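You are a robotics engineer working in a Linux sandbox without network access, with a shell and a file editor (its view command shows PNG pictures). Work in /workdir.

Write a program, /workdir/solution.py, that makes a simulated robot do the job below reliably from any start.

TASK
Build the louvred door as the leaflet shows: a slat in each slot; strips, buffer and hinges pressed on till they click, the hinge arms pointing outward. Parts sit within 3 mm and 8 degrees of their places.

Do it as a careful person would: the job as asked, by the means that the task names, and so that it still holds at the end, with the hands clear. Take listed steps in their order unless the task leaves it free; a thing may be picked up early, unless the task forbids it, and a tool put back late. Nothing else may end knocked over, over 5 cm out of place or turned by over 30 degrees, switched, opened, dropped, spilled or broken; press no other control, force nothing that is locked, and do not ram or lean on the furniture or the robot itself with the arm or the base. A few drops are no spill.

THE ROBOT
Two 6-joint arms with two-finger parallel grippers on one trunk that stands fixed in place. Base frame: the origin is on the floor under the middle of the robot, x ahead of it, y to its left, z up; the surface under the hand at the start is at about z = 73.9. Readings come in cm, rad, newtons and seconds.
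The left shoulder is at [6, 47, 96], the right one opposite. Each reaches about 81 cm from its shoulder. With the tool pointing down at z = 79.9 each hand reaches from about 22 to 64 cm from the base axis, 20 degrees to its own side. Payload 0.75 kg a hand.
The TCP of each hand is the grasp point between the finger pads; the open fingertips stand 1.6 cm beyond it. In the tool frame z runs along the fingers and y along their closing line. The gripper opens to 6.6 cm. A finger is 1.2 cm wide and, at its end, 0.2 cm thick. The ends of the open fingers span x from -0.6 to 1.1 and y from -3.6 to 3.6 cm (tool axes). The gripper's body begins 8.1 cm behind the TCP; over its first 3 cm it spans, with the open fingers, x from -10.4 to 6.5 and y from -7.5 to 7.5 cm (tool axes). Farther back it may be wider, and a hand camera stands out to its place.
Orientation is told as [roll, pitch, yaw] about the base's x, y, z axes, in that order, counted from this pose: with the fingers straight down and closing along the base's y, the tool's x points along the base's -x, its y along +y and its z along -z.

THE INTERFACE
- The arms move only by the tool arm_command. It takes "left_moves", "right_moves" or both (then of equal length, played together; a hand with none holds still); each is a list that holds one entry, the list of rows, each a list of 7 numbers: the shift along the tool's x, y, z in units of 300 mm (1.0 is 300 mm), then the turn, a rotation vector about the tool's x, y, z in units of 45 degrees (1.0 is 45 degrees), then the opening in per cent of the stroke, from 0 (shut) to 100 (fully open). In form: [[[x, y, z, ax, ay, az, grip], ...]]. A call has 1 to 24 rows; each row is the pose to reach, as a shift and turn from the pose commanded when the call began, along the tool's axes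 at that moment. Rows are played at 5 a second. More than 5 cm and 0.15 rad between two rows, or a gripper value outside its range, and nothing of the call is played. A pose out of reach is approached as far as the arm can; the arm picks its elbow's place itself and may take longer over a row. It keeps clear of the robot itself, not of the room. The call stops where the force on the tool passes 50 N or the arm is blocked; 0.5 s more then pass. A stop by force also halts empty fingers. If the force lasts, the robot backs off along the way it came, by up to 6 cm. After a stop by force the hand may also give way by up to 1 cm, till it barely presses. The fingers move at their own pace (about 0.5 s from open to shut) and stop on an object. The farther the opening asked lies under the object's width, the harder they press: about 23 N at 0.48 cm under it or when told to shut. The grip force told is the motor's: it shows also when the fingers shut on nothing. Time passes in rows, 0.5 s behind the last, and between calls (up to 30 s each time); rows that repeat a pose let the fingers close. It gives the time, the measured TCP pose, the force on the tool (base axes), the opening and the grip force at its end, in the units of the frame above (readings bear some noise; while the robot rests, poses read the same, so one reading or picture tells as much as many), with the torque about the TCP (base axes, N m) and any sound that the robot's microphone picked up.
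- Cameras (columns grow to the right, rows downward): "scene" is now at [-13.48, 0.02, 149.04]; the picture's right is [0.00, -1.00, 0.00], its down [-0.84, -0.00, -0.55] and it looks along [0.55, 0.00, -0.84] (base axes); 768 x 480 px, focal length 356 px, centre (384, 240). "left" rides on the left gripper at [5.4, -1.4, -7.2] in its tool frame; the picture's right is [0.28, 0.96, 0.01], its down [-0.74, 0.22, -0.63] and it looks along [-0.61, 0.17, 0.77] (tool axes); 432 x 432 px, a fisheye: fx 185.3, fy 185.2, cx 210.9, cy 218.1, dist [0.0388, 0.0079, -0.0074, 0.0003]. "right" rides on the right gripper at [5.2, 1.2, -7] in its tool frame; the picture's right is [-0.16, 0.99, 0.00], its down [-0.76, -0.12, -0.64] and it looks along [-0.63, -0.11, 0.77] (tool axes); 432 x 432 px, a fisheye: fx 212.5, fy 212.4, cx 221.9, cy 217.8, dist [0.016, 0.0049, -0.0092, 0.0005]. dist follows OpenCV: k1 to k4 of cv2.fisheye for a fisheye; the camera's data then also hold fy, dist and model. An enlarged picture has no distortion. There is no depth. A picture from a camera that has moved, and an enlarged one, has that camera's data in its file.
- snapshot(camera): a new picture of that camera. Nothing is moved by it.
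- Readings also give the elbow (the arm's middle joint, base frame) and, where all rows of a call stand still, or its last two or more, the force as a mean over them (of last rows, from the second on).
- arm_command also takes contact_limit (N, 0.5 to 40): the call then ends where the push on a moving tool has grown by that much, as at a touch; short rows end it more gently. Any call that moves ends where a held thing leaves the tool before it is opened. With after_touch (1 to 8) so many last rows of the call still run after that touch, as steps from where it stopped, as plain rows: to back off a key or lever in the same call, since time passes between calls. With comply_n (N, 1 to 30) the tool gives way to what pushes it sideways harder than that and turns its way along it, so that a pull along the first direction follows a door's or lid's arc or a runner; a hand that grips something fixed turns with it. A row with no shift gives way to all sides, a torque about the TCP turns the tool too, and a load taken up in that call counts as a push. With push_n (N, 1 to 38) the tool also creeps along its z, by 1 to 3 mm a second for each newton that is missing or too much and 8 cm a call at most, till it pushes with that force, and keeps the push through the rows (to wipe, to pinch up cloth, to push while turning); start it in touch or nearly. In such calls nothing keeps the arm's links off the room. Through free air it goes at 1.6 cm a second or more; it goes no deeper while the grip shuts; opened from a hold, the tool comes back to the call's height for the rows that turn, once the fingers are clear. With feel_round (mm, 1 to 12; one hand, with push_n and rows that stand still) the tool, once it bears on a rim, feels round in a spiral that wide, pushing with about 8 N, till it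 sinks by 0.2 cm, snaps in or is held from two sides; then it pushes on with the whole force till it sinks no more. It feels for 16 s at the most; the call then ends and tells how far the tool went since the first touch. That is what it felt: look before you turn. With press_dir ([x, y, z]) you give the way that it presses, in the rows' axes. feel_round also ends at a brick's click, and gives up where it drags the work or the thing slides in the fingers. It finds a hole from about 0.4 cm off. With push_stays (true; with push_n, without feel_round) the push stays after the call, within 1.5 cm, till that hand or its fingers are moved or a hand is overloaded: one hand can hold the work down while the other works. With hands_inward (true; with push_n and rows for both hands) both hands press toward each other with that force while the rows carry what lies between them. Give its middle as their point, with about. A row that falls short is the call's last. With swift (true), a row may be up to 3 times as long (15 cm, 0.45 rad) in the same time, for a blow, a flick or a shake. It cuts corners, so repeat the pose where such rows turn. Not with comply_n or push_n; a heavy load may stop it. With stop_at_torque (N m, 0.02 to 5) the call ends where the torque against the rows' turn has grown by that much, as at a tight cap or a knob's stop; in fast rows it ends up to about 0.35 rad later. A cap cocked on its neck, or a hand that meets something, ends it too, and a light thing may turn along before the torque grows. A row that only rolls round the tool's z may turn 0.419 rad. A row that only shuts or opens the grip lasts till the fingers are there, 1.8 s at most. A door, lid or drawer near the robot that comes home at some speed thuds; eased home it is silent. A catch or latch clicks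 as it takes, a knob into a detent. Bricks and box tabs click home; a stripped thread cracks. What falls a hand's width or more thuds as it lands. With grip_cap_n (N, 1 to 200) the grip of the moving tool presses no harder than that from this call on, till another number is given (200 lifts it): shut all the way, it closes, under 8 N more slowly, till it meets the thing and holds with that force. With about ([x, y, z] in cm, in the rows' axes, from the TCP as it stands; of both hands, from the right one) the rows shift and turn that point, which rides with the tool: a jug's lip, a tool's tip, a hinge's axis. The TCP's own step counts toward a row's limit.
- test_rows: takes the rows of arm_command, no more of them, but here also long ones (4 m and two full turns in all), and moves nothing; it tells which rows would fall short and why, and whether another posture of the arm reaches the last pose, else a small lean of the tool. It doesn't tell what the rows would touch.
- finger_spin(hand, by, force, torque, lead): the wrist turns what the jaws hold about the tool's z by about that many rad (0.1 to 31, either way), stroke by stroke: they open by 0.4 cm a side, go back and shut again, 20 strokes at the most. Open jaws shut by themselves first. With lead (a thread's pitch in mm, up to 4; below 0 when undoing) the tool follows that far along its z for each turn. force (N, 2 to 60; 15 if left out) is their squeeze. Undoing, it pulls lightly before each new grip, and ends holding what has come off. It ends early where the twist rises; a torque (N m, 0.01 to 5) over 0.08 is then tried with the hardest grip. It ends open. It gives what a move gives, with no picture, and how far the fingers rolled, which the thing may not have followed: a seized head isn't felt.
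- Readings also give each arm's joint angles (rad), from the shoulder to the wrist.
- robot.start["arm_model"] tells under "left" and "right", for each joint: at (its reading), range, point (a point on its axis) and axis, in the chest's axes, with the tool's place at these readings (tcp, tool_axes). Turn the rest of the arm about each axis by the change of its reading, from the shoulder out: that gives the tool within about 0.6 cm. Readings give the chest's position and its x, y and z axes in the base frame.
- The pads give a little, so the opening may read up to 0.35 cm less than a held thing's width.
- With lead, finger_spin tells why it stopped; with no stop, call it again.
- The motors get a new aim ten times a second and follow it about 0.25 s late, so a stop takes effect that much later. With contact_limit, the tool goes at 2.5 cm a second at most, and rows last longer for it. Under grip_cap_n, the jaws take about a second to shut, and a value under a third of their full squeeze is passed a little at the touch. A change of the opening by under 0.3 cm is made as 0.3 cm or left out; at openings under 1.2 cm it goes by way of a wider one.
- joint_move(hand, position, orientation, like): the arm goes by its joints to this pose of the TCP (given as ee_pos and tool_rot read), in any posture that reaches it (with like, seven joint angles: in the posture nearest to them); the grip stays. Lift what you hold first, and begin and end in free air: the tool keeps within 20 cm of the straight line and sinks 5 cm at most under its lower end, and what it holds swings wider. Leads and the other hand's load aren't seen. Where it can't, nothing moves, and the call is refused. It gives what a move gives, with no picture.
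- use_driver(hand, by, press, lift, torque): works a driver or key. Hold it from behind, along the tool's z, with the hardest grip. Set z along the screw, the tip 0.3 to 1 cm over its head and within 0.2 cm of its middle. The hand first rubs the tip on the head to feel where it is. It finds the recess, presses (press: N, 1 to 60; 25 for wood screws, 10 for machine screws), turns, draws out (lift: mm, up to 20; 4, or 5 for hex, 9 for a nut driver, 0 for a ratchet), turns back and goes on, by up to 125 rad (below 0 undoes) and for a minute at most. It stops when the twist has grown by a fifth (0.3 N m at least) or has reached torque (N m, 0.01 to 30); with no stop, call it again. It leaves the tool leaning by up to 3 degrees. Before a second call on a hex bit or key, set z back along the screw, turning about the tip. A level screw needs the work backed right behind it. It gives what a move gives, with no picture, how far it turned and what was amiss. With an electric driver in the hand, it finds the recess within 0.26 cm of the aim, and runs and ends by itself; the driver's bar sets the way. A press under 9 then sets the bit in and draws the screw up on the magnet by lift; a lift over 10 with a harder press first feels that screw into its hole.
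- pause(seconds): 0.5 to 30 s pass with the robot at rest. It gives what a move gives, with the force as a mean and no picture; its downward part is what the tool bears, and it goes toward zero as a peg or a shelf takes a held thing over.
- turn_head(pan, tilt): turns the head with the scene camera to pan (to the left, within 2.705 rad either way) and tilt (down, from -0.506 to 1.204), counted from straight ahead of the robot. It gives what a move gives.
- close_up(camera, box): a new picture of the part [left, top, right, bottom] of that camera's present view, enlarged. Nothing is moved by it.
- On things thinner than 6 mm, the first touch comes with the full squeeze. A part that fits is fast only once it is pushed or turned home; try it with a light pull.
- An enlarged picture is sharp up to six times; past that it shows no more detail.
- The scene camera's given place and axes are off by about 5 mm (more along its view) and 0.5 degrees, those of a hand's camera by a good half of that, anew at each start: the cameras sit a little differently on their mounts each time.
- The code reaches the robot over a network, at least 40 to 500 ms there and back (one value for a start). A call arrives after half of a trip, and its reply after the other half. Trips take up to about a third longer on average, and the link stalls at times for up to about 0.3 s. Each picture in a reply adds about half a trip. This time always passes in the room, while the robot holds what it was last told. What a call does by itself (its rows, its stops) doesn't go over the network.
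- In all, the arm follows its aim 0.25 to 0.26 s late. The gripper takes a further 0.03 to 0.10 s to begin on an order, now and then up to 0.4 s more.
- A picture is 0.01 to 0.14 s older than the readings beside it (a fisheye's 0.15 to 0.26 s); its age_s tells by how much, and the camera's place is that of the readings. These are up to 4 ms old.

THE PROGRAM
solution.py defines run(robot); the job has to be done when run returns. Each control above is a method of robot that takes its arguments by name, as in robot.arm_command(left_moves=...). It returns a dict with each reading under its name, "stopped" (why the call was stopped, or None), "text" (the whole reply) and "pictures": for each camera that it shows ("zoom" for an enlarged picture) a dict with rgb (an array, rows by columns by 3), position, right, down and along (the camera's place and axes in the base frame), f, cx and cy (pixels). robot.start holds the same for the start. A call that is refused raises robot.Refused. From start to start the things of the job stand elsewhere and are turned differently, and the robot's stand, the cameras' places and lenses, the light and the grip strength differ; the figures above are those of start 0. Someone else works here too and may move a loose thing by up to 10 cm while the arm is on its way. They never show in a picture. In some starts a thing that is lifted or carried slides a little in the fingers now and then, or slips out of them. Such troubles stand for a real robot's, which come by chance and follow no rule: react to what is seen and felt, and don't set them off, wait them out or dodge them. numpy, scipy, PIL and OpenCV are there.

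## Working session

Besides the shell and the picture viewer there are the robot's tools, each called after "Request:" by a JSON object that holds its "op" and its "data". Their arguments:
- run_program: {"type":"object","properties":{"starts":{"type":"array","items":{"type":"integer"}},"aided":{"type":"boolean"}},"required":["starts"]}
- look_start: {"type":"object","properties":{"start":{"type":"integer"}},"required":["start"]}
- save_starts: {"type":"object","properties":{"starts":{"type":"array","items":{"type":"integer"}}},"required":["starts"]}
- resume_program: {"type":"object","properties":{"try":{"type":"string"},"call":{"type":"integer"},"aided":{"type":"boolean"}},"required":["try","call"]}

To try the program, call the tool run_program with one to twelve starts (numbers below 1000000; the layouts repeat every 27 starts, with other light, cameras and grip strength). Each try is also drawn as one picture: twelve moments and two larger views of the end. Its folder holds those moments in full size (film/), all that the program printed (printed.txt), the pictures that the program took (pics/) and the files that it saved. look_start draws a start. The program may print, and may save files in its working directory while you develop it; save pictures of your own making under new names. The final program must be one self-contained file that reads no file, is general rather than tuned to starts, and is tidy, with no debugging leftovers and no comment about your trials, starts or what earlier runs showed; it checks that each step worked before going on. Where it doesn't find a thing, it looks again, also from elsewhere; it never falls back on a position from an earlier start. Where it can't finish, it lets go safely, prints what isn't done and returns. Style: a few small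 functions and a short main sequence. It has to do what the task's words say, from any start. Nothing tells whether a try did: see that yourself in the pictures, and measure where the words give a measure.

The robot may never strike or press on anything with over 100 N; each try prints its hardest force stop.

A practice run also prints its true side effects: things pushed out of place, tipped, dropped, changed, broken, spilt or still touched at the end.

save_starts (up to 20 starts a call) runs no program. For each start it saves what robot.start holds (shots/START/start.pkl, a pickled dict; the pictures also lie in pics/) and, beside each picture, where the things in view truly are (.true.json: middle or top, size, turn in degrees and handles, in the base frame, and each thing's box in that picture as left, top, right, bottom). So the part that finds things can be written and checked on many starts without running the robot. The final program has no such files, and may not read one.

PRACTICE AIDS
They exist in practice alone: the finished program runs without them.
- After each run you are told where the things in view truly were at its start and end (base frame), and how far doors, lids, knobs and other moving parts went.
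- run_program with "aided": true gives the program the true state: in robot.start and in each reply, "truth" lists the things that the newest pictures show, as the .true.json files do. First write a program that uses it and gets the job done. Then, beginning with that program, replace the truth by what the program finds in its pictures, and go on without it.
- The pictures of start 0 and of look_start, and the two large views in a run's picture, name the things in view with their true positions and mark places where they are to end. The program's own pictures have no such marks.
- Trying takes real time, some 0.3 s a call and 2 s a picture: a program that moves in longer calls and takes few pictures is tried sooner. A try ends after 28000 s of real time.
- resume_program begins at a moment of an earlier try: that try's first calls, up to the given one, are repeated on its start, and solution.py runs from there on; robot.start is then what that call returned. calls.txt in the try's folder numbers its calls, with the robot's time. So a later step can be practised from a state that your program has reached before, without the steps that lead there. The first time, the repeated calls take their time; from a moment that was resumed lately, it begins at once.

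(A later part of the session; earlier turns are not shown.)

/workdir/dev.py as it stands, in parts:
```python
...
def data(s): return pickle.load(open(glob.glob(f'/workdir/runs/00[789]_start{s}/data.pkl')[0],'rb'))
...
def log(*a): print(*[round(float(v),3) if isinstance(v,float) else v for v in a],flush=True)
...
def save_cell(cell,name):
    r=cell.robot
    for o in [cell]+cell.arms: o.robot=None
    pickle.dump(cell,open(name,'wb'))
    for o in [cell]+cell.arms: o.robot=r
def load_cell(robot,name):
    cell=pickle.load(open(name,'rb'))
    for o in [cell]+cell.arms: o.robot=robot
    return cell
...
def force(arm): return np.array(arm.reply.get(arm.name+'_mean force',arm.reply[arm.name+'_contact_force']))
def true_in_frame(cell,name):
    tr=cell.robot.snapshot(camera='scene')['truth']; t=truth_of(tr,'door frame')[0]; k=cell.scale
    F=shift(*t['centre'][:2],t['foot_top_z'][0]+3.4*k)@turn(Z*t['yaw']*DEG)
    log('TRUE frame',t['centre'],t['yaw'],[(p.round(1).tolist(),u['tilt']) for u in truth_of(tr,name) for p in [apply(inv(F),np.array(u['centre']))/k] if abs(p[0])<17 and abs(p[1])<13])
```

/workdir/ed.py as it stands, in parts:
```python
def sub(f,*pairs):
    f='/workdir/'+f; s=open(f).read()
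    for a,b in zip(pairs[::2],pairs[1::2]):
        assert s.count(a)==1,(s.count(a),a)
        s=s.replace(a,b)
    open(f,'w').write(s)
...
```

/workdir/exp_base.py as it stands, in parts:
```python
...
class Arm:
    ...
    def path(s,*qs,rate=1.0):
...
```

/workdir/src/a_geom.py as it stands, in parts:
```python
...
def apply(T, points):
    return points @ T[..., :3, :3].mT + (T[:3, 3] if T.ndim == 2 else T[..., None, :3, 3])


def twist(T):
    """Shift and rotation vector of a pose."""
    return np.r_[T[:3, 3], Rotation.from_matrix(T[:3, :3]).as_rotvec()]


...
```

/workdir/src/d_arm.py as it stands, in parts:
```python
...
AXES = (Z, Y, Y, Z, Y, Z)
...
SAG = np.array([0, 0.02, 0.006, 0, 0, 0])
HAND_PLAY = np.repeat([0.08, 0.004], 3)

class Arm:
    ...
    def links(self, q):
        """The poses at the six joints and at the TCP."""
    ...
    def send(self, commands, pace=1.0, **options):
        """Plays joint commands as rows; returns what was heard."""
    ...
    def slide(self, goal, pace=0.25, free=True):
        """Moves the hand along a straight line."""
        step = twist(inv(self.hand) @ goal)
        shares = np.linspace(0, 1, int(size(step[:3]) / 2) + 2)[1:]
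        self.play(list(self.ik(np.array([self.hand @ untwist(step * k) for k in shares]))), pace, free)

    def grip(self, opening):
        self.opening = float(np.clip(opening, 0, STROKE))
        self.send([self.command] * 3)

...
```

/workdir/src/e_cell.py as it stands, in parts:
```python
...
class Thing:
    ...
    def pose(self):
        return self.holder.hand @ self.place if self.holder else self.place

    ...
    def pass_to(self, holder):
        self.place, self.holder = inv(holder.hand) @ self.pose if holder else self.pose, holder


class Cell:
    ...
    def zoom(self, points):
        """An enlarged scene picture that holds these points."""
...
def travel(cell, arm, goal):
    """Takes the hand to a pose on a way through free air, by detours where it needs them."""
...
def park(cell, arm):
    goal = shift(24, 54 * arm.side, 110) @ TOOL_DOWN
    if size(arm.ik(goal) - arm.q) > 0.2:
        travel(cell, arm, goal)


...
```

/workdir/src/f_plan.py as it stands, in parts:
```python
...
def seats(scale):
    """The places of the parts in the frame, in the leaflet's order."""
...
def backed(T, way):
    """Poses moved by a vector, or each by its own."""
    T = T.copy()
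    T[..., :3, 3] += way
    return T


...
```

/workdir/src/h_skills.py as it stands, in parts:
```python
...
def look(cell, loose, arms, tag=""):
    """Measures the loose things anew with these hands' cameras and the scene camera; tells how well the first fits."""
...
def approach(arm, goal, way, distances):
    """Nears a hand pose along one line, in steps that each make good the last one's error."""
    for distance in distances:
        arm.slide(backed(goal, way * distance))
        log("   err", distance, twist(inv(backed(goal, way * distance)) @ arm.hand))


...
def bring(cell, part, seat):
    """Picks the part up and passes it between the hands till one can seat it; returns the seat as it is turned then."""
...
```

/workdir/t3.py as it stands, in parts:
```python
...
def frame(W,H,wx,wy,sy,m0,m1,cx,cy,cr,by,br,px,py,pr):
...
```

```bash
cd /workdir && cat dev.py ed.py mont.py t10.py t12.py
```

```text
import sys,pickle,time,glob,json,os
sys.path.insert(0,'/workdir')
for _f in sorted(glob.glob('/workdir/src/*.py')): exec(compile(open(_f).read(),_f,'exec'))
from mont import mont
np.set_printoptions(precision=3,suppress=True,linewidth=170)
def draw(view,scene,k=2,crop=None,pad=25,cols=((255,0,0),(0,255,0),(255,0,255),(0,255,255),(255,255,0))):
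    im=cv2.resize(view.rgb,None,fx=k,fy=k,interpolation=cv2.INTER_CUBIC); box=None
    for j,(sh,T) in enumerate(scene):
        if not len(sh.samples): continue
        P,al=view.edges(sh,T,scene)
        if not len(P): continue
        uv,n=view.place(T,P,al)
        for p in (uv+.5)*k-.5: cv2.circle(im,(int(p[0]*16),int(p[1]*16)),12,cols[j%5],-1,cv2.LINE_AA,4)
        if crop==j: box=(np.r_[uv.min(0)-pad,uv.max(0)+pad].clip(0)*k).astype(int)
    return im if box is None else im[box[1]:box[3],box[0]:box[2]]
def scaled(s): return np.diag([s,s,s,1.])
def rectify(view,T,xs,ys,res=40,grid=1.0):
    gx,gy=np.meshgrid(np.arange(xs[0],xs[1],1/res),np.arange(ys[1],ys[0],-1/res))
    im=view.read(view.rgb,view.project(apply(T,np.dstack([gx,gy,0*gx])))).copy()
    if grid:
        for x in np.arange(np.ceil(xs[0]),xs[1],grid):
            u=int(round((x-xs[0])*res)); cv2.putText(im,'%g'%x,(u-5,12),0,.38,(255,0,0),1)
            for y in np.arange(np.ceil(ys[0]),ys[1],grid):
                v=int(round((ys[1]-y)*res)); cv2.drawMarker(im,(u,v),(255,0,0),cv2.MARKER_CROSS,4)
                if x==np.ceil(xs[0]): cv2.putText(im,'%g'%y,(0,v-2),0,.38,(255,0,0),1)
    return im
def data(s): return pickle.load(open(glob.glob(f'/workdir/runs/00[789]_start{s}/data.pkl')[0],'rb'))
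def true_scale(D):
    t=[t for t in D['truth'] if t['name']=='door frame'][0]; return (t['size'][0]+t['size'][1])/57.6,t['foot_top_z'][0]
def log(*a): print(*[round(float(v),3) if isinstance(v,float) else v for v in a],flush=True)
_n=[0]
def show(fit,tag,k=2):
    ims=[draw(v,sc,k if v.dist is not None else 1.8) for v,sc in zip(fit.views,fit.scenes(fit.x))]
    _n[0]+=1; h=max(i.shape[0] for i in ims)
    cv2.imwrite(f'f{_n[0]:03d}_{tag}.jpg',np.hstack([np.pad(i,((0,h-i.shape[0]),(0,0),(0,0))) for i in ims])[...,::-1])
def truth_of(tr,name): return [t for t in tr if t['name']==name]
def save_cell(cell,name):
    r=cell.robot
    for o in [cell]+cell.arms: o.robot=None
    pickle.dump(cell,open(name,'wb'))
    for o in [cell]+cell.arms: o.robot=r
def load_cell(robot,name):
    cell=pickle.load(open(name,'rb'))
    for o in [cell]+cell.arms: o.robot=robot
    return cell
def aided_start(robot):
    cell=Cell(robot)
    for arm in cell.arms: park(cell,arm)
    robot.turn_head(pan=0,tilt=0.88)
    r=robot.snapshot(camera='scene'); cell.overview=View(r['pictures']['scene']); cell.truth=r['truth']
    t=truth_of(r['truth'],'door frame')[0]; k=cell.scale=(t['size'][0]+t['size'][1])/57.6
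    log('true',t,k)
    cell.frame=Thing(FRAME.scaled(k),shift(*t['centre'][:2],t['foot_top_z'][0]+3.4*k)@turn(Z*t['yaw']*DEG))
    cell.fixtures.append(Thing(Shape(1).box((66,80),(-30,30),(74,102)),pose()))
    calibrate(cell); cell.fixtures.pop()
    return cell
def truth_parts(cell,tr):
    k=cell.scale; K=cell.kinds; out=[]
    sl=np.array([t['centre'] for t in truth_of(tr,'louvre slat')]); rack=truth_of(tr,'slat rack') or [dict(yaw=np.arctan2(*(sl[-1]-sl[0])[1::-1])/DEG)]
    for t in tr:
        C=pose(t['centre']);Yw=turn(Z*t['yaw']*DEG)
        if t['name']=='louvre slat': out.append(Thing(K['slat'].shape,C@turn(Z*rack[0]['yaw']*DEG),K['slat']))
        if t['name']=='cover strip': out.append(Thing(K['strip'].shape,C@Yw@turn(Z*np.pi/2)@shift(z=-.8*k),K['strip']))
        if t['name']=='door hinge': out.append(Thing(K['hinge'].shape,C@Yw@turn(-X*min(t['tilt'],38)*DEG)@shift(0,-1.73*k,-.88*k),K['hinge']))
        if t['name']=='door buffer': out.append(Thing(K['buffer'].shape,C@Yw@turn(X*np.pi/2)@shift(z=-.35*k),K['buffer']))
        if t['name'] in('hinge holder','slat rack'):
            a,b,c=np.array(t['size'])/2
            if t['tilt'] in range(45,135): a,c=c,a
            cell.fixtures.append(Thing(Shape().box((-a,a),(-b,b),(-c,c)),C@Yw))
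    return out
class Dummy:
    def __init__(s,start): s.start=start
def offline_cell(s):
    cell=Cell(Dummy(pickle.load(open(f'/workdir/shots/{s}/start.pkl','rb'))))
    tr=json.load(open(glob.glob(f'/workdir/shots/{s}/pics/*scene.true.json')[0]))['things']
    t=truth_of(tr,'door frame')[0]; k=cell.scale=(t['size'][0]+t['size'][1])/57.6; cell.table=t['foot_top_z'][0]
    cell.frame=Thing(FRAME.scaled(k),shift(*t['centre'][:2],t['foot_top_z'][0]+3.4*k)@turn(Z*t['yaw']*DEG))
    for a in cell.arms: a.read=a.ik(shift(24,54*a.side,110)@TOOL_DOWN)
    cell.kinds=kinds_of_kit(k); cell.parts=truth_parts(cell,tr); cell.truth=tr
    return cell
def gname(kind,j):
    g=kind.grasps[0,j]; p=apply(g,PINCH); z=g[:3,2]
    return 'w%.1f at %s z%s x%s'%(kind.widths[j],p.round(1),z.round(1),g[:3,0].round(1))
TRACE=[]
def trace(arm):
    r=arm.reply; n=arm.name
    TRACE.append((n,arm.command.copy(),arm.read.copy(),r.get(n+'_mean force',r[n+'_contact_force']),r[n+'_moment'],r['clock']))
    extra=[l for l in r['text'].split('\n') if not l.startswith(('left','right','clock','chest','head','stops so far'))]
    if extra: log('   TEXT',extra,[k for k in r if not k.startswith(('left','right','st','text','c','head','truth','pic'))])
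def force(arm): return np.array(arm.reply.get(arm.name+'_mean force',arm.reply[arm.name+'_contact_force']))
def true_in_frame(cell,name):
    tr=cell.robot.snapshot(camera='scene')['truth']; t=truth_of(tr,'door frame')[0]; k=cell.scale
    F=shift(*t['centre'][:2],t['foot_top_z'][0]+3.4*k)@turn(Z*t['yaw']*DEG)
    log('TRUE frame',t['centre'],t['yaw'],[(p.round(1).tolist(),u['tilt']) for u in truth_of(tr,name) for p in [apply(inv(F),np.array(u['centre']))/k] if abs(p[0])<17 and abs(p[1])<13])
def sub(f,*pairs):
    f='/workdir/'+f; s=open(f).read()
    for a,b in zip(pairs[::2],pairs[1::2]):
        assert s.count(a)==1,(s.count(a),a)
        s=s.replace(a,b)
    open(f,'w').write(s)
def setdef(f,name,new):
    """replace a def/class (at any indent) by new text"""
    import re
    f='/workdir/'+f; L=open(f).read().split('\n')
    i=[k for k,l in enumerate(L) if re.match(r'\s*(def|class) '+name+r'[\(:]',l)]; assert len(i)==1,(name,i); i=i[0]
    ind=len(L[i])-len(L[i].lstrip()); j=i+1
    while j<len(L) and (not L[j].strip() or len(L[j])-len(L[j].lstrip())>ind): j+=1
    while not L[j-1].strip(): j-=1
    if not new:
        while j<len(L)-1 and not L[j].strip(): j+=1
    L[i:j]=new.strip('\n').split('\n') if new else []
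    open(f,'w').write('\n'.join(L))
import sys
from PIL import Image
def mont(out, files, cols=2, scale=1.0):
    ims=[Image.open(f).convert('RGB') if isinstance(f,str) else (Image.fromarray(f) if not isinstance(f,Image.Image) else f) for f in files]
    if scale!=1: ims=[i.resize((int(i.width*scale),int(i.height*scale)),Image.LANCZOS) for i in ims]
    w=max(i.width for i in ims);h=max(i.height for i in ims)
    rows=(len(ims)+cols-1)//cols
    W=Image.new('RGB',(w*cols,h*rows))
    for k,i in enumerate(ims): W.paste(i,((k%cols)*w,(k//cols)*h))
    W.save(out)
if __name__=='__main__':
    mont(sys.argv[1],sys.argv[4:],int(sys.argv[2]),float(sys.argv[3]))
from dev import *
for s in map(int,sys.argv[1:]):
    cell=offline_cell(s); t0=time.time(); out=[]
    for name,seat in seats(cell.scale):
        c=[p for p in cell.parts if p.kind.name==name and not getattr(p,'done',0)]
        if not c: out.append(name+'?'); continue
        part=c[0]; K=part.kind
        V=costs_to_go(cell,part,seat)
        pc=np.array([pick_costs(cell,a,part) for a in cell.arms]); sc=np.array([K.for_grasps(functools.partial(seat_costs,cell,a,part,seat))+2*K.costs for a in cell.arms])
        tot=pc+np.array([V[a] for a in cell.arms])[:,None]
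        f=lambda c:'LR'[np.unravel_index(np.argmin(c),c.shape)[0]]+'%.0f'%c.min()
        out.append(f"{name[:2]}:{f(pc+K.costs)}>{f(sc)}={tot.min():.0f}")
        part.place=cell.frame.pose@seat; part.done=1
    print(s,twist(cell.frame.pose)[[0,1,5]].round(1),' '.join(out),'%.0fs'%(time.time()-t0),flush=True)
from dev import *
ims=[]
for s in range(15):
    D=data(s);k,z=true_scale(D)
    gx,gy=np.meshgrid(np.arange(78,16,-.2),np.arange(5,-66,-.2),indexing='ij');P=np.dstack([gx,gy,0*gx+z+1.2])
    out=np.zeros(gx.shape+(3,),np.uint8)
    for p in D['tiles'][::-1]:
        v=View(p);uv=v.project(apply(inv(v.told),P));m=v.shows(uv,1);out[m]=v.read(v.rgb,uv)[m]
    ims.append(out)
mont('v/a.png',ims,5,1)
```

```bash
cd /workdir && python t12.py && ls runs | tr '\n' ' ' && ls runs/015_start4 | head -30 && python -c "
from dev import *
D=data(0); print(D.keys()); 
for p in D['tiles']: print({k:v for k,v in p.items() if k!='rgb'},p['rgb'].shape)
print({k:v for k,v in D['scene'].items() if k!='rgb'})
for t in D['truth']: print(t)
"
```

```text
002_start0 003_start0 005_start0 006_start0 007_start0 007_start1 007_start11 008_start10 008_start12 008_start13 008_start14 008_start2 008_start3 008_start4 008_start5 008_start6 008_start7 008_start8 008_start9 009_start0 009_start1 009_start2 010_start0 010_start2 011_start0 012_start1 012_start11 013_start1 013_start11 014_start11 015_start11 015_start4 016_start0 016_start11 017_start0 017_start11 calls.txt
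cell.pkl
f001_pick.jpg
f002_lifted.jpg
f003_meet.jpg
f004_taken.jpg
f005_hover.jpg
f006_pick.jpg
f007_lifted.jpg
f008_meet.jpg
f009_taken.jpg
f010_hover.jpg
f011_pick.jpg
f012_lifted.jpg
f013_meet.jpg
f014_taken.jpg
f015_hover.jpg
f016_pick.jpg
f017_lifted.jpg
f018_meet.jpg
f019_taken.jpg
f020_hover.jpg
f021_pick.jpg
f022_lifted.jpg
f023_hover.jpg
f024_pick.jpg
f025_lifted.jpg
f026_hover.jpg
f027_pick.jpg
f028_lifted.jpg
dict_keys(['start', 'scene', 'truth', 'tiles', 'parts', 'hand'])
{'position': array([-12.8 ,  -0.01, 149.9 ]), 'right': array([-0.001, -1.   ,  0.   ]), 'down': array([-0.77 ,  0.001, -0.638]), 'along': array([ 0.638, -0.   , -0.77 ]), 'f': 910.6, 'cx': -112.6, 'cy': 202.9, 'age_s': 0.054} (480, 768, 3)
{'position': array([-12.8 ,  -0.01, 149.9 ]), 'right': array([-0.001, -1.   ,  0.   ]), 'down': array([-0.77 ,  0.001, -0.638]), 'along': array([ 0.638, -0.   , -0.77 ]), 'f': 910.6, 'cx': 384.0, 'cy': 202.9, 'age_s': 0.035} (480, 768, 3)
{'position': array([-12.8 ,  -0.01, 149.9 ]), 'right': array([-0.001, -1.   ,  0.   ]), 'down': array([-0.77 ,  0.001, -0.638]), 'along': array([ 0.638, -0.   , -0.77 ]), 'f': 910.6, 'cx': 880.6, 'cy': 202.9, 'age_s': 0.049} (480, 768, 3)
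{'position': array([-12.8 ,  -0.01, 149.9 ]), 'right': array([-0.001, -1.   ,  0.   ]), 'down': array([-0.77 ,  0.001, -0.638]), 'along': array([ 0.638, -0.   , -0.77 ]), 'f': 355.7, 'cx': 384.0, 'cy': 240.0, 'age_s': 0.05}
{'name': 'door frame', 'centre': [45.3, -2.9, 76.2], 'size': [34.1, 25.4, 4.5], 'yaw': -101.0, 'tilt': 0, 'foot_top_z': [73.9, 78.4]}
{'name': 'louvre slat', 'centre': [59.4, 41.8, 76.4], 'size': [3.3, 16.3, 0.6], 'yaw': 0.0, 'tilt': 90, 'foot_top_z': [74.7, 78.0]}
{'name': 'louvre slat', 'centre': [58.7, 38.8, 76.4], 'size': [3.3, 16.3, 0.6], 'yaw': 0.0, 'tilt': 90, 'foot_top_z': [74.7, 78.0]}
{'name': 'louvre slat', 'centre': [58.0, 35.8, 76.4], 'size': [3.3, 16.3, 0.6], 'yaw': 0.0, 'tilt': 90, 'foot_top_z': [74.7, 78.0]}
{'name': 'louvre slat', 'centre': [57.3, 32.8, 76.4], 'size': [3.3, 16.3, 0.6], 'yaw': 0.0, 'tilt': 90, 'foot_top_z': [74.7, 78.0]}
{'name': 'louvre slat', 'centre': [56.6, 29.8, 76.4], 'size': [3.3, 16.3, 0.6], 'yaw': 0.0, 'tilt': 90, 'foot_top_z': [74.7, 78.0]}
{'name': 'louvre slat', 'centre': [56.0, 26.7, 76.4], 'size': [3.3, 16.3, 0.6], 'yaw': 0.0, 'tilt': 90, 'foot_top_z': [74.7, 78.0]}
{'name': 'louvre slat', 'centre': [55.3, 23.7, 76.4], 'size': [3.3, 16.3, 0.6], 'yaw': 0.0, 'tilt': 90, 'foot_top_z': [74.7, 78.0]}
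{'name': 'louvre slat', 'centre': [54.6, 20.7, 76.4], 'size': [3.3, 16.3, 0.6], 'yaw': 0.0, 'tilt': 90, 'foot_top_z': [74.7, 78.0]}
{'name': 'cover strip', 'centre': [39.6, -25.6, 74.7], 'size': [31.6, 1.7, 1.7], 'yaw': -4.0, 'tilt': 0, 'foot_top_z': [73.9, 75.6]}
{'name': 'cover strip', 'centre': [60.8, -25.3, 74.7], 'size': [31.6, 1.7, 1.7], 'yaw': -90.0, 'tilt': 0, 'foot_top_z': [73.9, 75.6]}
{'name': 'door hinge', 'centre': [49.0, -43.2, 75.3], 'size': [5.0, 6.1, 4.2], 'yaw': 126.0, 'tilt': 38, 'foot_top_z': [71.5, 79.1]}
{'name': 'door hinge', 'centre': [33.1, -43.4, 76.0], 'size': [5.0, 6.1, 4.2], 'yaw': 67.0, 'tilt': 0, 'foot_top_z': [73.9, 78.1]}
{'name': 'door buffer', 'centre': [40.3, -43.6, 74.7], 'size': [1.7, 1.7, 3.0], 'yaw': -177.0, 'tilt': 91, 'foot_top_z': [73.7, 75.7]}
{'name': 'corner post', 'centre': [37.6, 80.3, 82.2], 'size': [2.8, 2.8, 14.1], 'yaw': -96.0, 'tilt': 0, 'foot_top_z': [75.2, 89.3]}
{'name': 'plinth clip', 'centre': [40.4, -73.9, 76.1], 'size': [3.3, 1.8, 3.0], 'yaw': -95.0, 'tilt': 0, 'foot_top_z': [74.6, 77.6]}
```

View /workdir/start0/pics/000_scene.png

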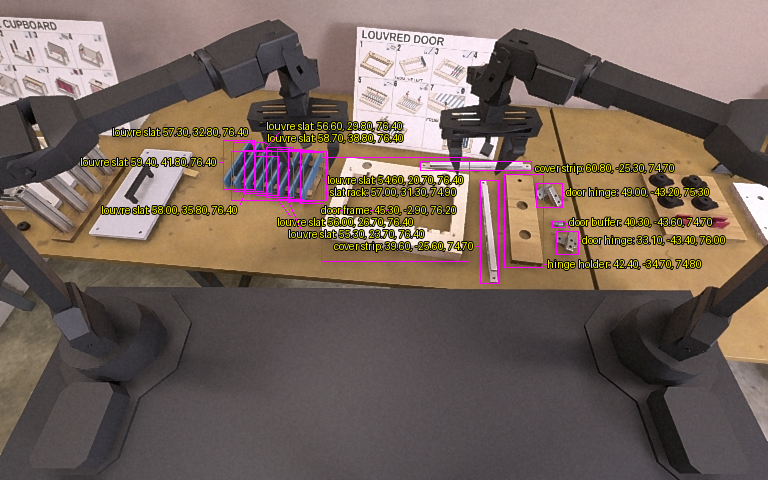

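View /workdir/v/a.png

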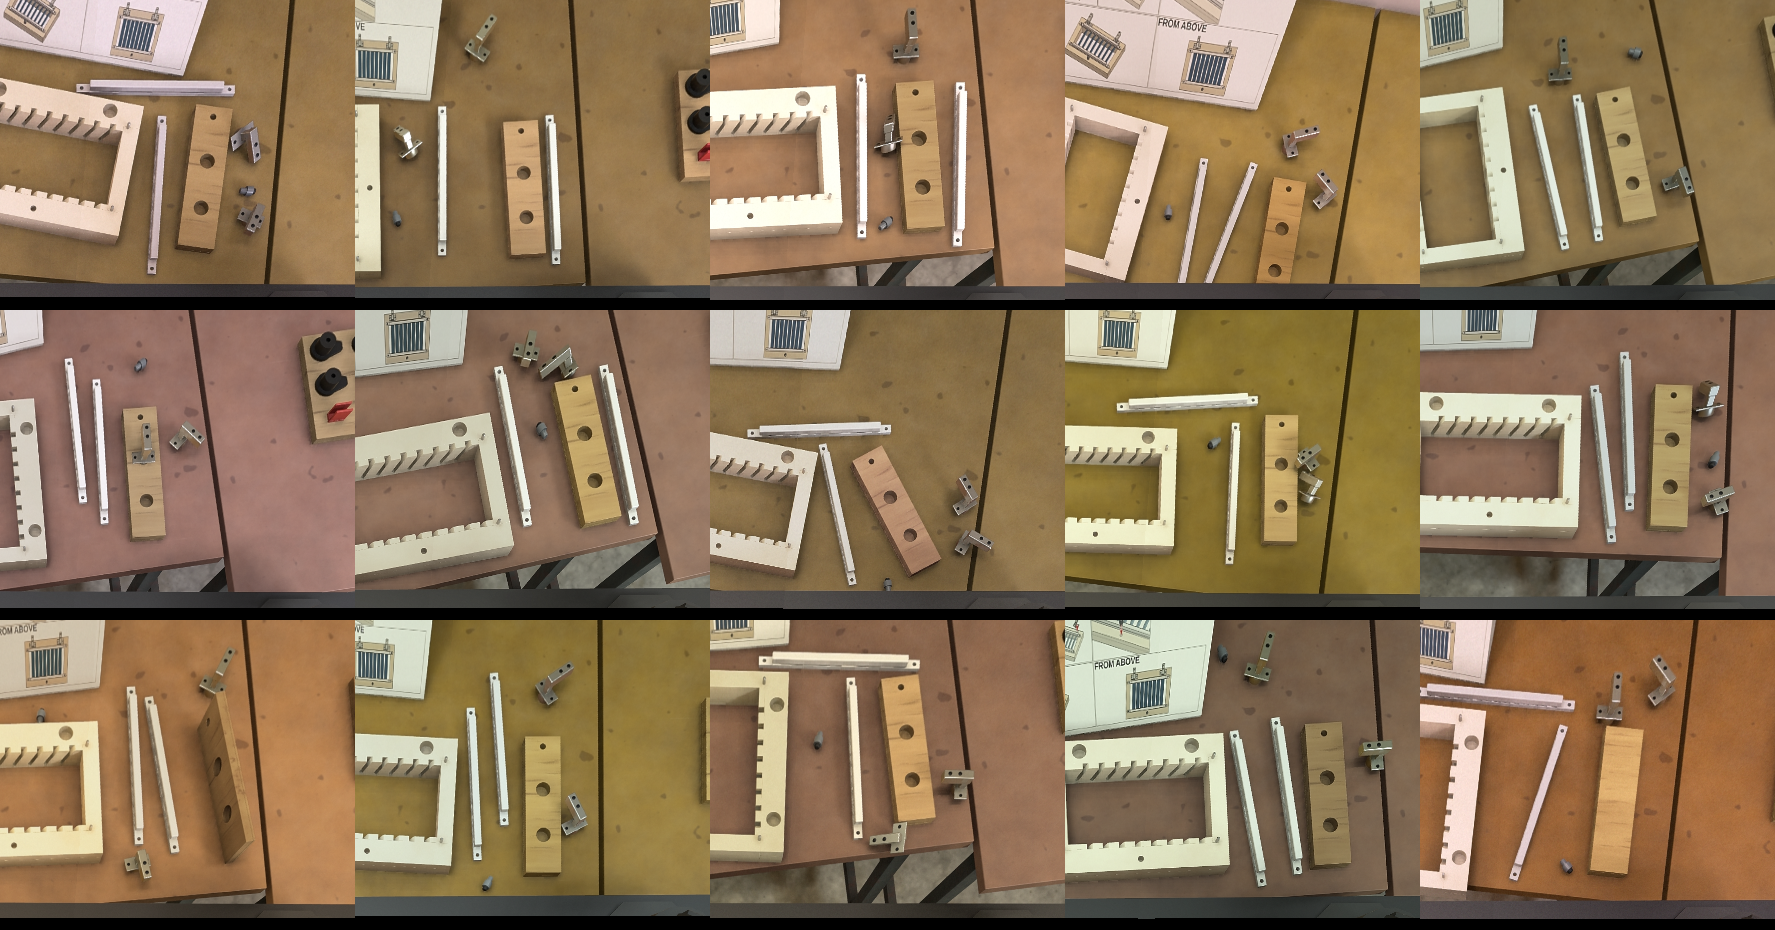

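```bash
cd /workdir && python - <<'E'
from ed import *
sub('src/d_arm.py','HAND_PLAY = ','STIFFNESS = 100 * np.array([70, 235, 250, 55, 85, 10])\nHAND_PLAY = ',
'    def grip(self','''    def torques(self, point, force):
        """The joint torques (N cm) that put this force on a point."""
        return np.array([np.cross(point - T[:3, 3], force) @ T[:3, :3] @ axis for T, axis in zip(self.links(self.q), AXES)])

    def grip(self''')
E
cat > solution.py <<'E'
import sys; sys.path.insert(0,'/workdir')
from dev import *
def zoomshot(cell,part,tag):
    v=cell.zoom(apply(part.pose,part.shape.skin)); cv2.imwrite(tag+'.jpg',v.rgb[...,::-1])
def run(robot):
    cell=load_cell(robot,'/workdir/runs/015_start4/cell.pkl')
    done=[]
    for name,seat in seats(cell.scale)[8:]:
        part=[p for p in cell.parts if p.kind.name==name and p not in done][0]; done.append(part)
        log('=====',name)
        turned=bring(cell,part,seat); arm=part.holder
        goal=lambda:cell.frame.pose@turned@inv(part.place)
        rel=lambda:twist(inv(cell.frame.pose@seat)@part.pose@inv(turned)@seat)
        travel(cell,arm,backed(goal(),Z*4.5))
        approach(arm,goal(),Z,(3,))
        look(cell,{part:HELD_PLAY/2,cell.frame:FRAME_PLAY},[arm],'hover')
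        approach(arm,goal(),Z,(2.2,1.7))
        look(cell,{part:HELD_PLAY/2,cell.frame:FRAME_PLAY},[arm],'hover')
        approach(arm,goal(),Z,(1.3,))
        log('rel',rel(),force(arm))
        for d in (0.9,0.5,0.1):
            arm.slide(backed(goal(),Z*d),free=False); log('rel',d,rel(),force(arm))
        look(cell,{part:HELD_PLAY/2,cell.frame:FRAME_PLAY},[arm],'down'); log('rel',rel())
        c=arm.command.copy()
        for F in (8,16,24,32):
            arm.send([c+arm.torques(part.pose[:3,3],-F*Z)/STIFFNESS]*3); log('press',F,rel(),force(arm))
        arm.send([c]*3)
        look(cell,{part:HELD_PLAY,cell.frame:FRAME_PLAY},[arm],'pressed'); log('rel',rel())
        arm.grip(arm.width+1.2)
        part.pass_to(None)
        arm.slide(backed(arm.hand,5*Z))
        true_in_frame(cell,{'strip':'cover strip','hinge':'door hinge','buffer':'door buffer'}[name])
        save_cell(cell,f'cell{len(done)}.pkl')
    for arm in cell.arms: park(cell,arm)
E
```

```text
(no output)
```

Request:
{"op": "resume_program", "data": {"try": "015_start4", "call": 375, "aided": true}}

```text
start 4: the program ran to its end; ended at 951 s after 234 calls; force stops 0; side effects: none; picture: runs/018_start4/film.png
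truly, at the start (base frame, cm): door frame middle [41.4, -1.5, 77.1], turned 7.0 degrees; louvre slat middle [23.5, 42.1, 77.3], turned 101.0 degrees; louvre slat middle [25.4, 40.0, 77.3], turned 101.0 degrees; louvre slat middle [27.4, 37.8, 77.3], turned 101.0 degrees; louvre slat middle [29.3, 35.7, 77.3], turned 101.0 degrees; louvre slat middle [31.3, 33.5, 77.3], turned 101.0 degrees; louvre slat middle [33.2, 31.4, 77.3], turned 101.0 degrees; louvre slat middle [35.2, 29.2, 77.3], turned 101.0 degrees; louvre slat middle [37.1, 27.1, 77.3], turned 101.0 degrees; cover strip middle [43.3, -21.1, 75.7], turned 12.0 degrees; cover strip middle [45.1, -28.9, 75.7], turned -172.0 degrees; door hinge middle [64.9, -23.2, 76.9], turned -87.0 degrees; door hinge middle [40.2, -46.4, 76.9], turned 109.0 degrees; door buffer middle [67.9, -38.5, 75.7], turned -17.0 degrees; hinge holder middle [46.8, -36.2, 75.8], turned -79.0 degrees; slat rack middle [30.3, 34.6, 75.9], turned -48.0 degrees
truly, at the end (base frame, cm): door frame middle [41.7, -1.0, 77.1], turned 7.0 degrees; louvre slat middle [51.8, 0.3, 76.7], turned -173.0 degrees; louvre slat middle [48.9, -0.1, 76.7], turned -173.0 degrees; louvre slat middle [46.1, -0.6, 76.7], turned -173.0 degrees; louvre slat middle [43.2, -0.9, 76.7], turned -173.0 degrees; louvre slat middle [40.3, -1.2, 76.7], turned 7.0 degrees; louvre slat middle [37.4, -1.5, 76.7], turned 7.0 degrees; louvre slat middle [34.5, -1.9, 76.7], turned 7.0 degrees; louvre slat middle [31.6, -2.3, 76.7], turned 7.0 degrees; cover strip middle [42.6, -8.5, 79.0], turned -173.0 degrees; cover strip middle [40.8, 6.5, 79.0], turned 7.0 degrees; door hinge middle [30.2, 9.3, 79.2], turned 6.0 degrees; door hinge middle [50.4, 11.7, 79.2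], turned 7.0 degrees; door buffer middle [42.9, -10.9, 78.6], turned -123.0 degrees; board rest middle [29.7, 61.0, 75.6], turned -93.0 degrees; cupboard top middle [32.9, 66.6, 78.1], turned -180.0 degrees
 [-2.76  1.   32.13]
press 32 [ 0.055  0.012  0.038  0.004 -0.006 -0.008] [ 5.11 -3.03 40.96]
look pressed {(0, 0): '84/145', (0, 1): '111/151', (1, 0): '91/134', (1, 1): '129/152'} [ 0.015 -0.001 -0.031 -0.008  0.005 -0.   ] [ 0.031 -0.006 -0.024  0.    -0.    -0.001]
rel [ 0.032 -0.009  0.127  0.007 -0.013 -0.003]
TRUE frame [41.7, -1.1, 77.1] 7.0 [([-10.5, 11.9, 0.9], 0), ([10.5, 11.9, 0.9], 0)]
===== buffer
pick right w1.6 at [-0.  -0.   0.7] z[ 0.2 -0.8 -0.5] x[-0.1  0.5 -0.9]
look pick {(0, 0): '49/59', (1, 0): '45/60'} [-0.04  -0.103 -0.04   0.004 -0.001  0.017]
   err 2 [-0.599 -0.031 -0.037  0.005  0.003  0.014]
   err 0.4 [ 0.481  0.119 -0.231 -0.007  0.004 -0.007]
   err 0 [-0.054  0.247 -0.126 -0.012  0.001 -0.004]
closed 1.4 1.6
look lifted {(0, 0): '55/60', (1, 0): '31/45'} [ 0.121 -0.017 -0.016 -0.002 -0.007 -0.001]
   err 3 [-0.095 -0.249 -0.098  0.005  0.002 -0.001]
look hover {(0, 0): '44/60', (0, 1): '178/206', (1, 0): '40/51', (1, 1): '159/190'} [ 0.03  -0.001 -0.018  0.001  0.009 -0.002] [-0.022 -0.028  0.027  0.001  0.    -0.   ]
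   err 2.2 [-0.202  0.036  0.036 -0.006 -0.002 -0.005]
   err 1.7 [ 0.038 -0.011 -0.097 -0.002 -0.     0.002]
look hover {(0, 0): '37/60', (0, 1): '120/129', (1, 0): '40/51', (1, 1): '161/193'} [ 0.001 -0.002  0.029 -0.001  0.007 -0.001] [-0.014  0.003  0.016 -0.     0.     0.   ]
   err 1.3 [ 0.01   0.072 -0.019  0.     0.001  0.006]
rel [-0.082 -0.     1.3    0.     0.005 -0.003] [2.7 0.6 4. ]
rel 0.9 [-0.024  0.059  0.706 -0.001 -0.003  0.004] [-7.2 -4.6  6.4]
rel 0.5 [ 0.003  0.038  0.366 -0.002 -0.004  0.004] [-7.7 -5.1  6.1]
rel 0.1 [ 0.082  0.072  0.132  0.002 -0.007  0.004] [-8.1 -5.6  8.4]
look down {(0, 0): '29/44', (0, 1): '106/116', (1, 0): '35/43', (1, 1): '134/164'} [ 0.031  0.002 -0.001 -0.001 -0.004  0.   ] [-0.054  0.075  0.009  0.    -0.    -0.002]
rel [ 0.095  0.02   0.083  0.007 -0.007  0.007]
press 8 [ 0.111  0.054  0.091  0.007 -0.006  0.005] [-6.38 -5.81 16.61]
press 16 [ 0.101  0.052  0.083  0.007 -0.008  0.007] [-6.32 -4.79 23.51]
   TEXT ['heard: snap'] ['heard']
press 24 [ 0.088 -0.016 -0.033  0.001 -0.001  0.004] [-6.27 -6.37 32.79]
press 32 [ 0.076  0.002 -0.107 -0.004 -0.004  0.005] [-6.26 -5.38 41.79]
look pressed {(0, 0): '32/41', (0, 1): '109/117', (1, 0): '39/44', (1, 1): '133/166'} [-0.099  0.001 -0.051 -0.004  0.024  0.003] [ 0.038  0.04  -0.002  0.    -0.     0.002]
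rel [ 0.018 -0.024  0.006 -0.023  0.005  0.006]
TRUE frame [41.7, -1.0, 77.1] 7.0 [([-0.0, -10.3, 0.3], 0)]
```

```bash
cd /workdir && grep -v "   err" runs/018_start4/printed.txt | cut -c1-190 | head -100
```

```text
===== strip
pick right w1.5 at [0.  0.  0.9] z[ 0.  0. -1.] x[-0. -1. -0.]
look pick {(0, 0): '207/258', (1, 0): '209/231'} [-0.074  0.103  0.164 -0.012 -0.005  0.003]
closed 1.24 1.5
look lifted {(0, 0): '94/119', (1, 0): '176/214'} [-0.101  0.048 -0.001  0.011 -0.005  0.001]
look hover {(0, 0): '89/121', (0, 1): '98/112', (1, 0): '123/175', (1, 1): '273/315'} [-0.141 -0.004  0.04  -0.013 -0.001  0.001] [ 0.025 -0.039 -0.015  0.     0.001  0.001]
look hover {(0, 0): '87/121', (0, 1): '88/99', (1, 0): '133/181', (1, 1): '297/339'} [-0.019 -0.009  0.021 -0.007  0.001  0.   ] [ 0.003 -0.    -0.003  0.     0.     0.   ]
rel [0.034 0.018 1.172 0.003 0.003 0.   ] [-1.2 -0.9  3.6]
rel 0.9 [ 0.079 -0.037  1.064  0.     0.001  0.   ] [2.  2.8 4.9]
rel 0.5 [ 0.056 -0.012  0.425  0.002  0.003 -0.002] [1.5 1.2 4.6]
rel 0.1 [ 0.051 -0.111  0.289 -0.001 -0.003 -0.003] [ 0.  -0.1  7.5]
look down {(0, 0): '90/122', (0, 1): '76/86', (1, 0): '122/181', (1, 1): '289/325'} [ 0.015 -0.008  0.037 -0.009 -0.    -0.   ] [0.04  0.012 0.01  0.    0.    0.003]
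rel [ 0.033 -0.012  0.217 -0.     0.007 -0.005]
   TEXT ['heard: snap'] ['heard']
press 8 [ 0.016  0.008  0.107 -0.001  0.006 -0.005] [ 2.22  2.45 14.55]
press 16 [-0.009 -0.025  0.08  -0.003  0.007 -0.004] [ 5.95  6.47 26.38]
press 24 [-0.053  0.028  0.025 -0.002  0.008 -0.004] [ 3.01  3.36 33.79]
press 32 [-0.025 -0.006  0.025 -0.003  0.007 -0.006] [ 1.93  2.34 43.62]
look pressed {(0, 0): '89/123', (0, 1): '75/87', (1, 0): '123/182', (1, 1): '295/336'} [ 0.047 -0.006  0.021 -0.011 -0.003  0.   ] [-0.003  0.008  0.009  0.     0.     0.   ]
rel [-0.002 -0.006  0.06  -0.001  0.015 -0.005]
TRUE frame [41.7, -1.1, 77.1] 7.0 [([-0.0, -7.8, 0.7], 0)]
===== strip
pick right w1.5 at [0.  0.  0.9] z[ 0.  -0.5 -0.9] x[-0.  -0.9  0.5]
look pick {(0, 0): '253/334', (1, 0): '274/297'} [-0.089  0.06   0.126 -0.019 -0.005  0.003]
closed 1.43 1.5
look lifted {(0, 0): '218/277', (1, 0): '157/188'} [0.263 0.055 0.013 0.008 0.003 0.005]
look hover {(0, 0): '203/281', (0, 1): '127/167', (1, 0): '49/63', (1, 1): '158/175'} [-0.32   0.008  0.09   0.    -0.001 -0.   ] [-0.031  0.     0.054 -0.     0.001  0.   ]
look hover {(0, 0): '183/280', (0, 1): '93/123', (1, 0): '46/58', (1, 1): '194/210'} [-0.034  0.003  0.003 -0.004  0.001 -0.002] [-0.002  0.002 -0.001 -0.    -0.    -0.   ]
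rel [-0.008  0.07   1.497  0.001  0.002 -0.001] [ -7.5 -17.1   3.3]
rel 0.9 [ 0.117  0.031  1.11  -0.006 -0.002 -0.001] [-0.1  0.1  4. ]
rel 0.5 [ 0.089  0.011  0.673 -0.    -0.006 -0.001] [-2.2 -2.   3.4]
rel 0.1 [ 0.016 -0.092  0.264 -0.005 -0.003 -0.004] [ -7.2 -13.4   5.3]
look down {(0, 0): '173/279', (0, 1): '109/145', (1, 0): '49/58', (1, 1): '199/218'} [-0.002  0.001 -0.005 -0.012 -0.002 -0.006] [ 0.062 -0.038  0.017  0.     0.    -0.004]
rel [-0.006 -0.03   0.231 -0.003  0.011 -0.001]
press 8 [ 0.001 -0.017  0.161 -0.004  0.008  0.001] [ 1.37  3.09 11.27]
press 16 [-0.071 -0.014  0.159 -0.001  0.013 -0.004] [ -6.62 -15.58  21.78]
   TEXT ['heard: snap'] ['heard']
press 24 [-0.041  0.007  0.083  0.     0.013 -0.003] [ -5.02 -11.6   29.94]
press 32 [-0.047  0.022  0.022  0.001  0.013 -0.002] [ 4.75 10.25 38.71]
look pressed {(0, 0): '184/273', (0, 1): '93/130', (1, 0): '52/68', (1, 1): '196/216'} [ 0.057  0.001 -0.038 -0.008 -0.001 -0.006] [ 0.018  0.037  0.     0.     0.    -0.001]
rel [-0.029 -0.009  0.064 -0.002  0.024 -0.002]
TRUE frame [41.8, -1.1, 77.1] 7.0 [([-0.0, -7.8, 0.7], 0), ([0.0, 7.8, 0.7], 0)]
===== hinge
pick right w1.5 at [0.  0.  2.1] z[ 0.   0.5 -0.9] x[-0.  -0.9 -0.5]
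look pick {(0, 0): '182/216', (1, 0): '141/172'} [ 0.093 -0.003  0.03  -0.006 -0.006 -0.002]
closed 1.43 1.5
look lifted {(0, 0): '155/195', (1, 0): '49/66'} [ 0.212  0.005 -0.105  0.003  0.014  0.   ]
look hover {(0, 0): '146/196', (0, 1): '108/131', (1, 0): '114/147', (1, 1): '134/170'} [ 0.046 -0.007 -0.032 -0.007 -0.012  0.001] [ 0.029  0.005 -0.014 -0.001 -0.001  0.   ]
look hover {(0, 0): '139/186', (0, 1): '97/108', (1, 0): '107/147', (1, 1): '120/152'} [-0.01  -0.005  0.007 -0.002  0.004  0.001] [ 0.009  0.001 -0.009 -0.001 -0.001 -0.   ]
rel [ 0.106  0.078  1.38   0.001 -0.004 -0.001] [0.5 0.1 4.4]
rel 0.9 [ 0.022 -0.018  1.066 -0.001 -0.001 -0.002] [1.7 3.1 5.2]
rel 0.5 [-0.119 -0.021  0.577 -0.004  0.001 -0.001] [-0.8 -1.3  4.2]
rel 0.1 [-0.031 -0.021  0.237 -0.001 -0.001  0.003] [-0.6  0.1  5.2]
look down {(0, 0): '122/151', (0, 1): '106/114', (1, 0): '99/138', (1, 1): '116/145'} [-0.003 -0.005  0.016 -0.003 -0.003 -0.002] [-0.011 -0.009 -0.001 -0.    -0.     0.001]
rel [ 0.048 -0.019  0.219  0.004  0.002  0.004]
   TEXT ['heard: snap'] ['heard']
press 8 [-0.01  -0.029  0.02   0.007  0.006  0.   ] [ 2.04  3.4  13.57]
press 16 [-0.052 -0.085 -0.049  0.006  0.007  0.   ] [-1.44 -2.35 22.74]
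press 24 [-0.01  -0.045  0.076  0.008  0.005  0.001] [ 0.41  1.06 32.34]
press 32 [-0.012 -0.045  0.076  0.008  0.006 -0.   ] [ 4.91  8.24 38.92]
look pressed {(0, 0): '111/138', (0, 1): '107/116', (1, 0): '102/136', (1, 1): '117/156'} [ 0.005  0.001 -0.011 -0.005 -0.01   0.005] [ 0.006  0.007 -0.001 -0.001 -0.    -0.   ]
rel [-0.004 -0.023  0.069  0.019  0.012 -0.002]
TRUE frame [41.8, -1.1, 77.1] 7.0 [([-10.5, 12.0, 0.9], 0)]
===== hinge
pick right w1.5 at [0.  0.  2.1] z[ 0.   0.5 -0.9] x[-0.   0.9  0.5]
look pick {(0, 0): '124/164', (1, 0): '141/183'} [-0.004 -0.116 -0.168 -0.006  0.009 -0.014]
closed 1.43 1.5
look lifted {(0, 0): '113/139', (1, 0): '113/169'} [ 0.145 -0.038 -0.164 -0.013  0.001 -0.007]
swap w1.5 at [0.  2.5 2.1] z[ 0.  -0.5 -0.9] x[-0.   0.9 -0.5]
look meet {(0, 0): '134/192', (1, 0): '107/138', (2, 0): '107/150'} [ 0.015  0.012 -0.072 -0.011 -0.032 -0.001]
closed 1.43 1.5
look taken {(0, 0): '91/149', (1, 0): '133/186', (2, 0): '56/74'} [-0.119 -0.001 -0.239 -0.005 -0.006  0.008]
look hover {(0, 0): '99/151', (0, 1): '156/196', (1, 0): '115/145', (1, 1): '129/148'} [ 0.059 -0.001 -0.111 -0.004  0.007 -0.006] [ 0.016  0.008 -0.041  0.001  0.    -0.001]
look hover {(0, 0): '99/148', (0, 1): '135/177', (1, 0): '107/145', (1, 1): '132/155'} [ 0.002 -0.006 -0.008  0.007 -0.003  0.002] [ 0.012  0.    -0.015  0.001 -0.     0.001]
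rel [-0.087  0.064  1.101  0.006  0.003  0.004] [ 0.9 -1.1  2.7]
rel 0.9 [-0.011 -0.103  1.05  -0.005 -0.004 -0.008] [-2.8  1.6  4.8]
rel 0.5 [-0.016 -0.037  0.55  -0.005  0.007  0.002] [1.5 0.6 4.5]
rel 0.1 [-0.041 -0.007  0.226  0.001 -0.001 -0.008] [-3.3  1.7  6.6]
look down {(0, 0): '89/142', (0, 1): '110/153', (1, 0): '96/136', (1, 1): '124/145'} [ 0.001 -0.     0.009 -0.003  0.003 -0.001] [-0.038  0.016 -0.027  0.    -0.     0.002]
rel [ 0.059 -0.048  0.236  0.003 -0.003 -0.006]
press 8 [ 0.114 -0.074  0.232  0.001 -0.006 -0.006] [-5.24  2.06 13.43]
   TEXT ['heard: snap'] ['heard']
press 16 [ 0.084 -0.054  0.118  0.002 -0.006 -0.007] [-1.45  0.49 24.47]
press 24 [ 0.091 -0.026  0.1    0.003 -0.007 -0.008] [-2.76  1.   32.13]
press 32 [ 0.055  0.012  0.038  0.004 -0.006 -0.008] [ 5.11 -3.03 40.96]
look pressed {(0, 0): '84/145', (0, 1): '111/151', (1, 0): '91/134', (1, 1): '129/152'} [ 0.015 -0.001 -0.031 -0.008  0.005 -0.   ] [ 0.031 -0.006 -0.024  0.    -0.    -0.001]
rel [ 0.032 -0.009  0.127  0.007 -0.013 -0.003]
TRUE frame [41.7, -1.1, 77.1] 7.0 [([-10.5, 11.9, 0.9], 0), ([10.5, 11.9, 0.9], 0)]
===== buffer
pick right w1.6 at [-0.  -0.   0.7] z[ 0.2 -0.8 -0.5] x[-0.1  0.5 -0.9]
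look pick {(0, 0): '49/59', (1, 0): '45/60'} [-0.04  -0.103 -0.04   0.004 -0.001  0.017]
closed 1.4 1.6
look lifted {(0, 0): '55/60', (1, 0): '31/45'} [ 0.121 -0.017 -0.016 -0.002 -0.007 -0.001]
look hover {(0, 0): '44/60', (0, 1): '178/206', (1, 0): '40/51', (1, 1): '159/190'} [ 0.03  -0.001 -0.018  0.001  0.009 -0.002] [-0.022 -0.028  0.027  0.001  0.    -0.   ]
look hover {(0, 0): '37/60', (0, 1): '120/129', (1, 0): '40/51', (1, 1): '161/193'} [ 0.001 -0.002  0.029 -0.001  0.007 -0.001] [-0.014  0.003  0.016 -0.     0.     0.   ]
rel [-0.082 -0.     1.3    0.     0.005 -0.003] [2.7 0.6 4. ]
rel 0.9 [-0.024  0.059  0.706 -0.001 -0.003  0.004] [-7.2 -4.6  6.4]
rel 0.5 [ 0.003  0.038  0.366 -0.002 -0.004  0.004] [-7.7 -5.1  6.1]
rel 0.1 [ 0.082  0.072  0.132  0.002 -0.007  0.004] [-8.1 -5.6  8.4]
look down {(0, 0): '29/44', (0, 1): '106/116', (1, 0): '35/43', (1, 1): '134/164'} [ 0.031  0.002 -0.001 -0.001 -0.004  0.   ] [-0.054  0.075  0.009  0.    -0.    -0.002]
```

View /workdir/runs/018_start4/film.png

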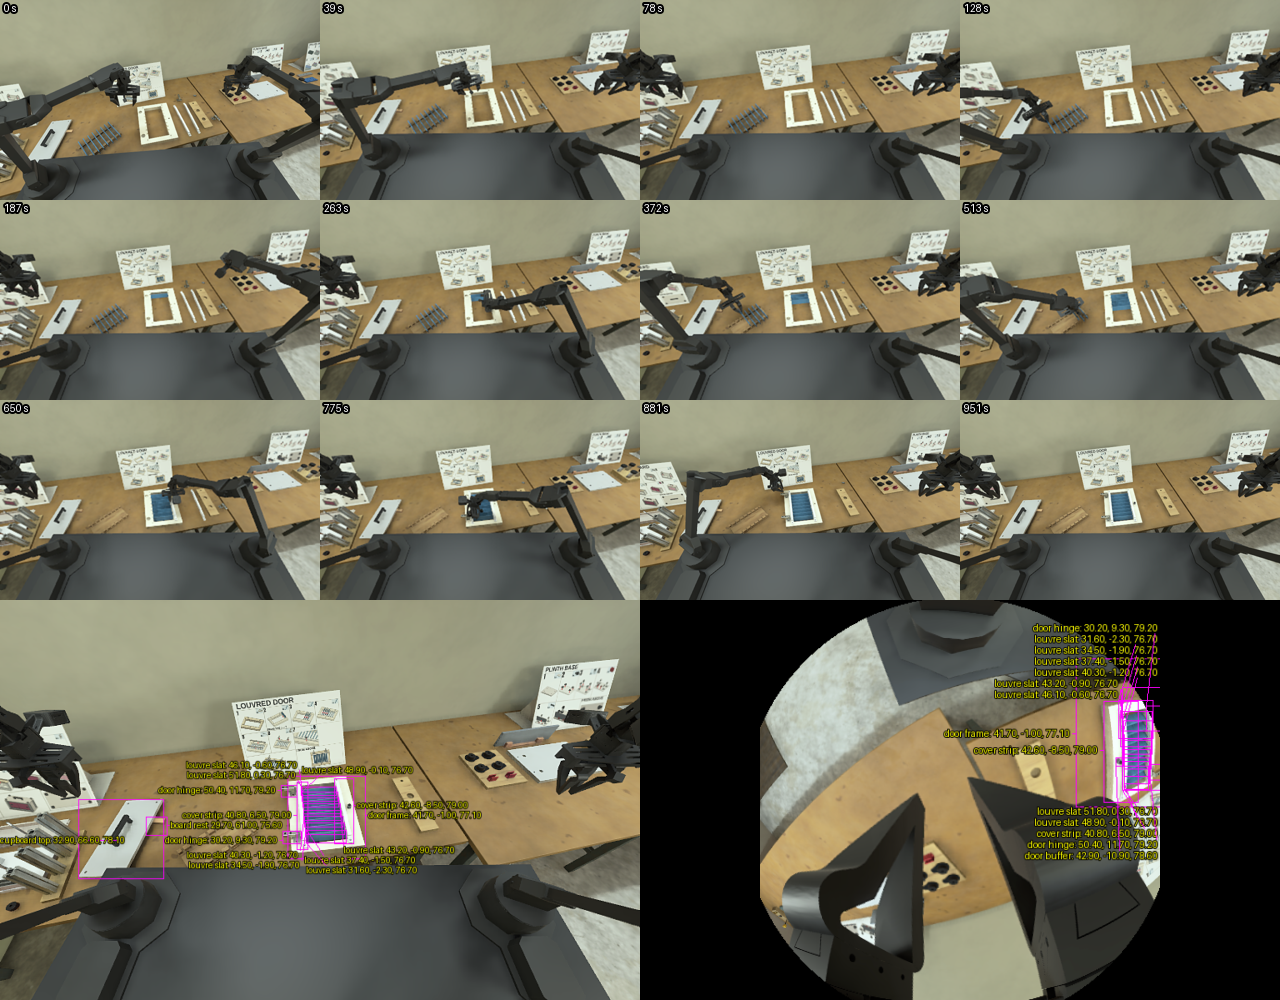

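```bash
cd /workdir && cp solution.py exp_press.py
```

```text
(no output)
```

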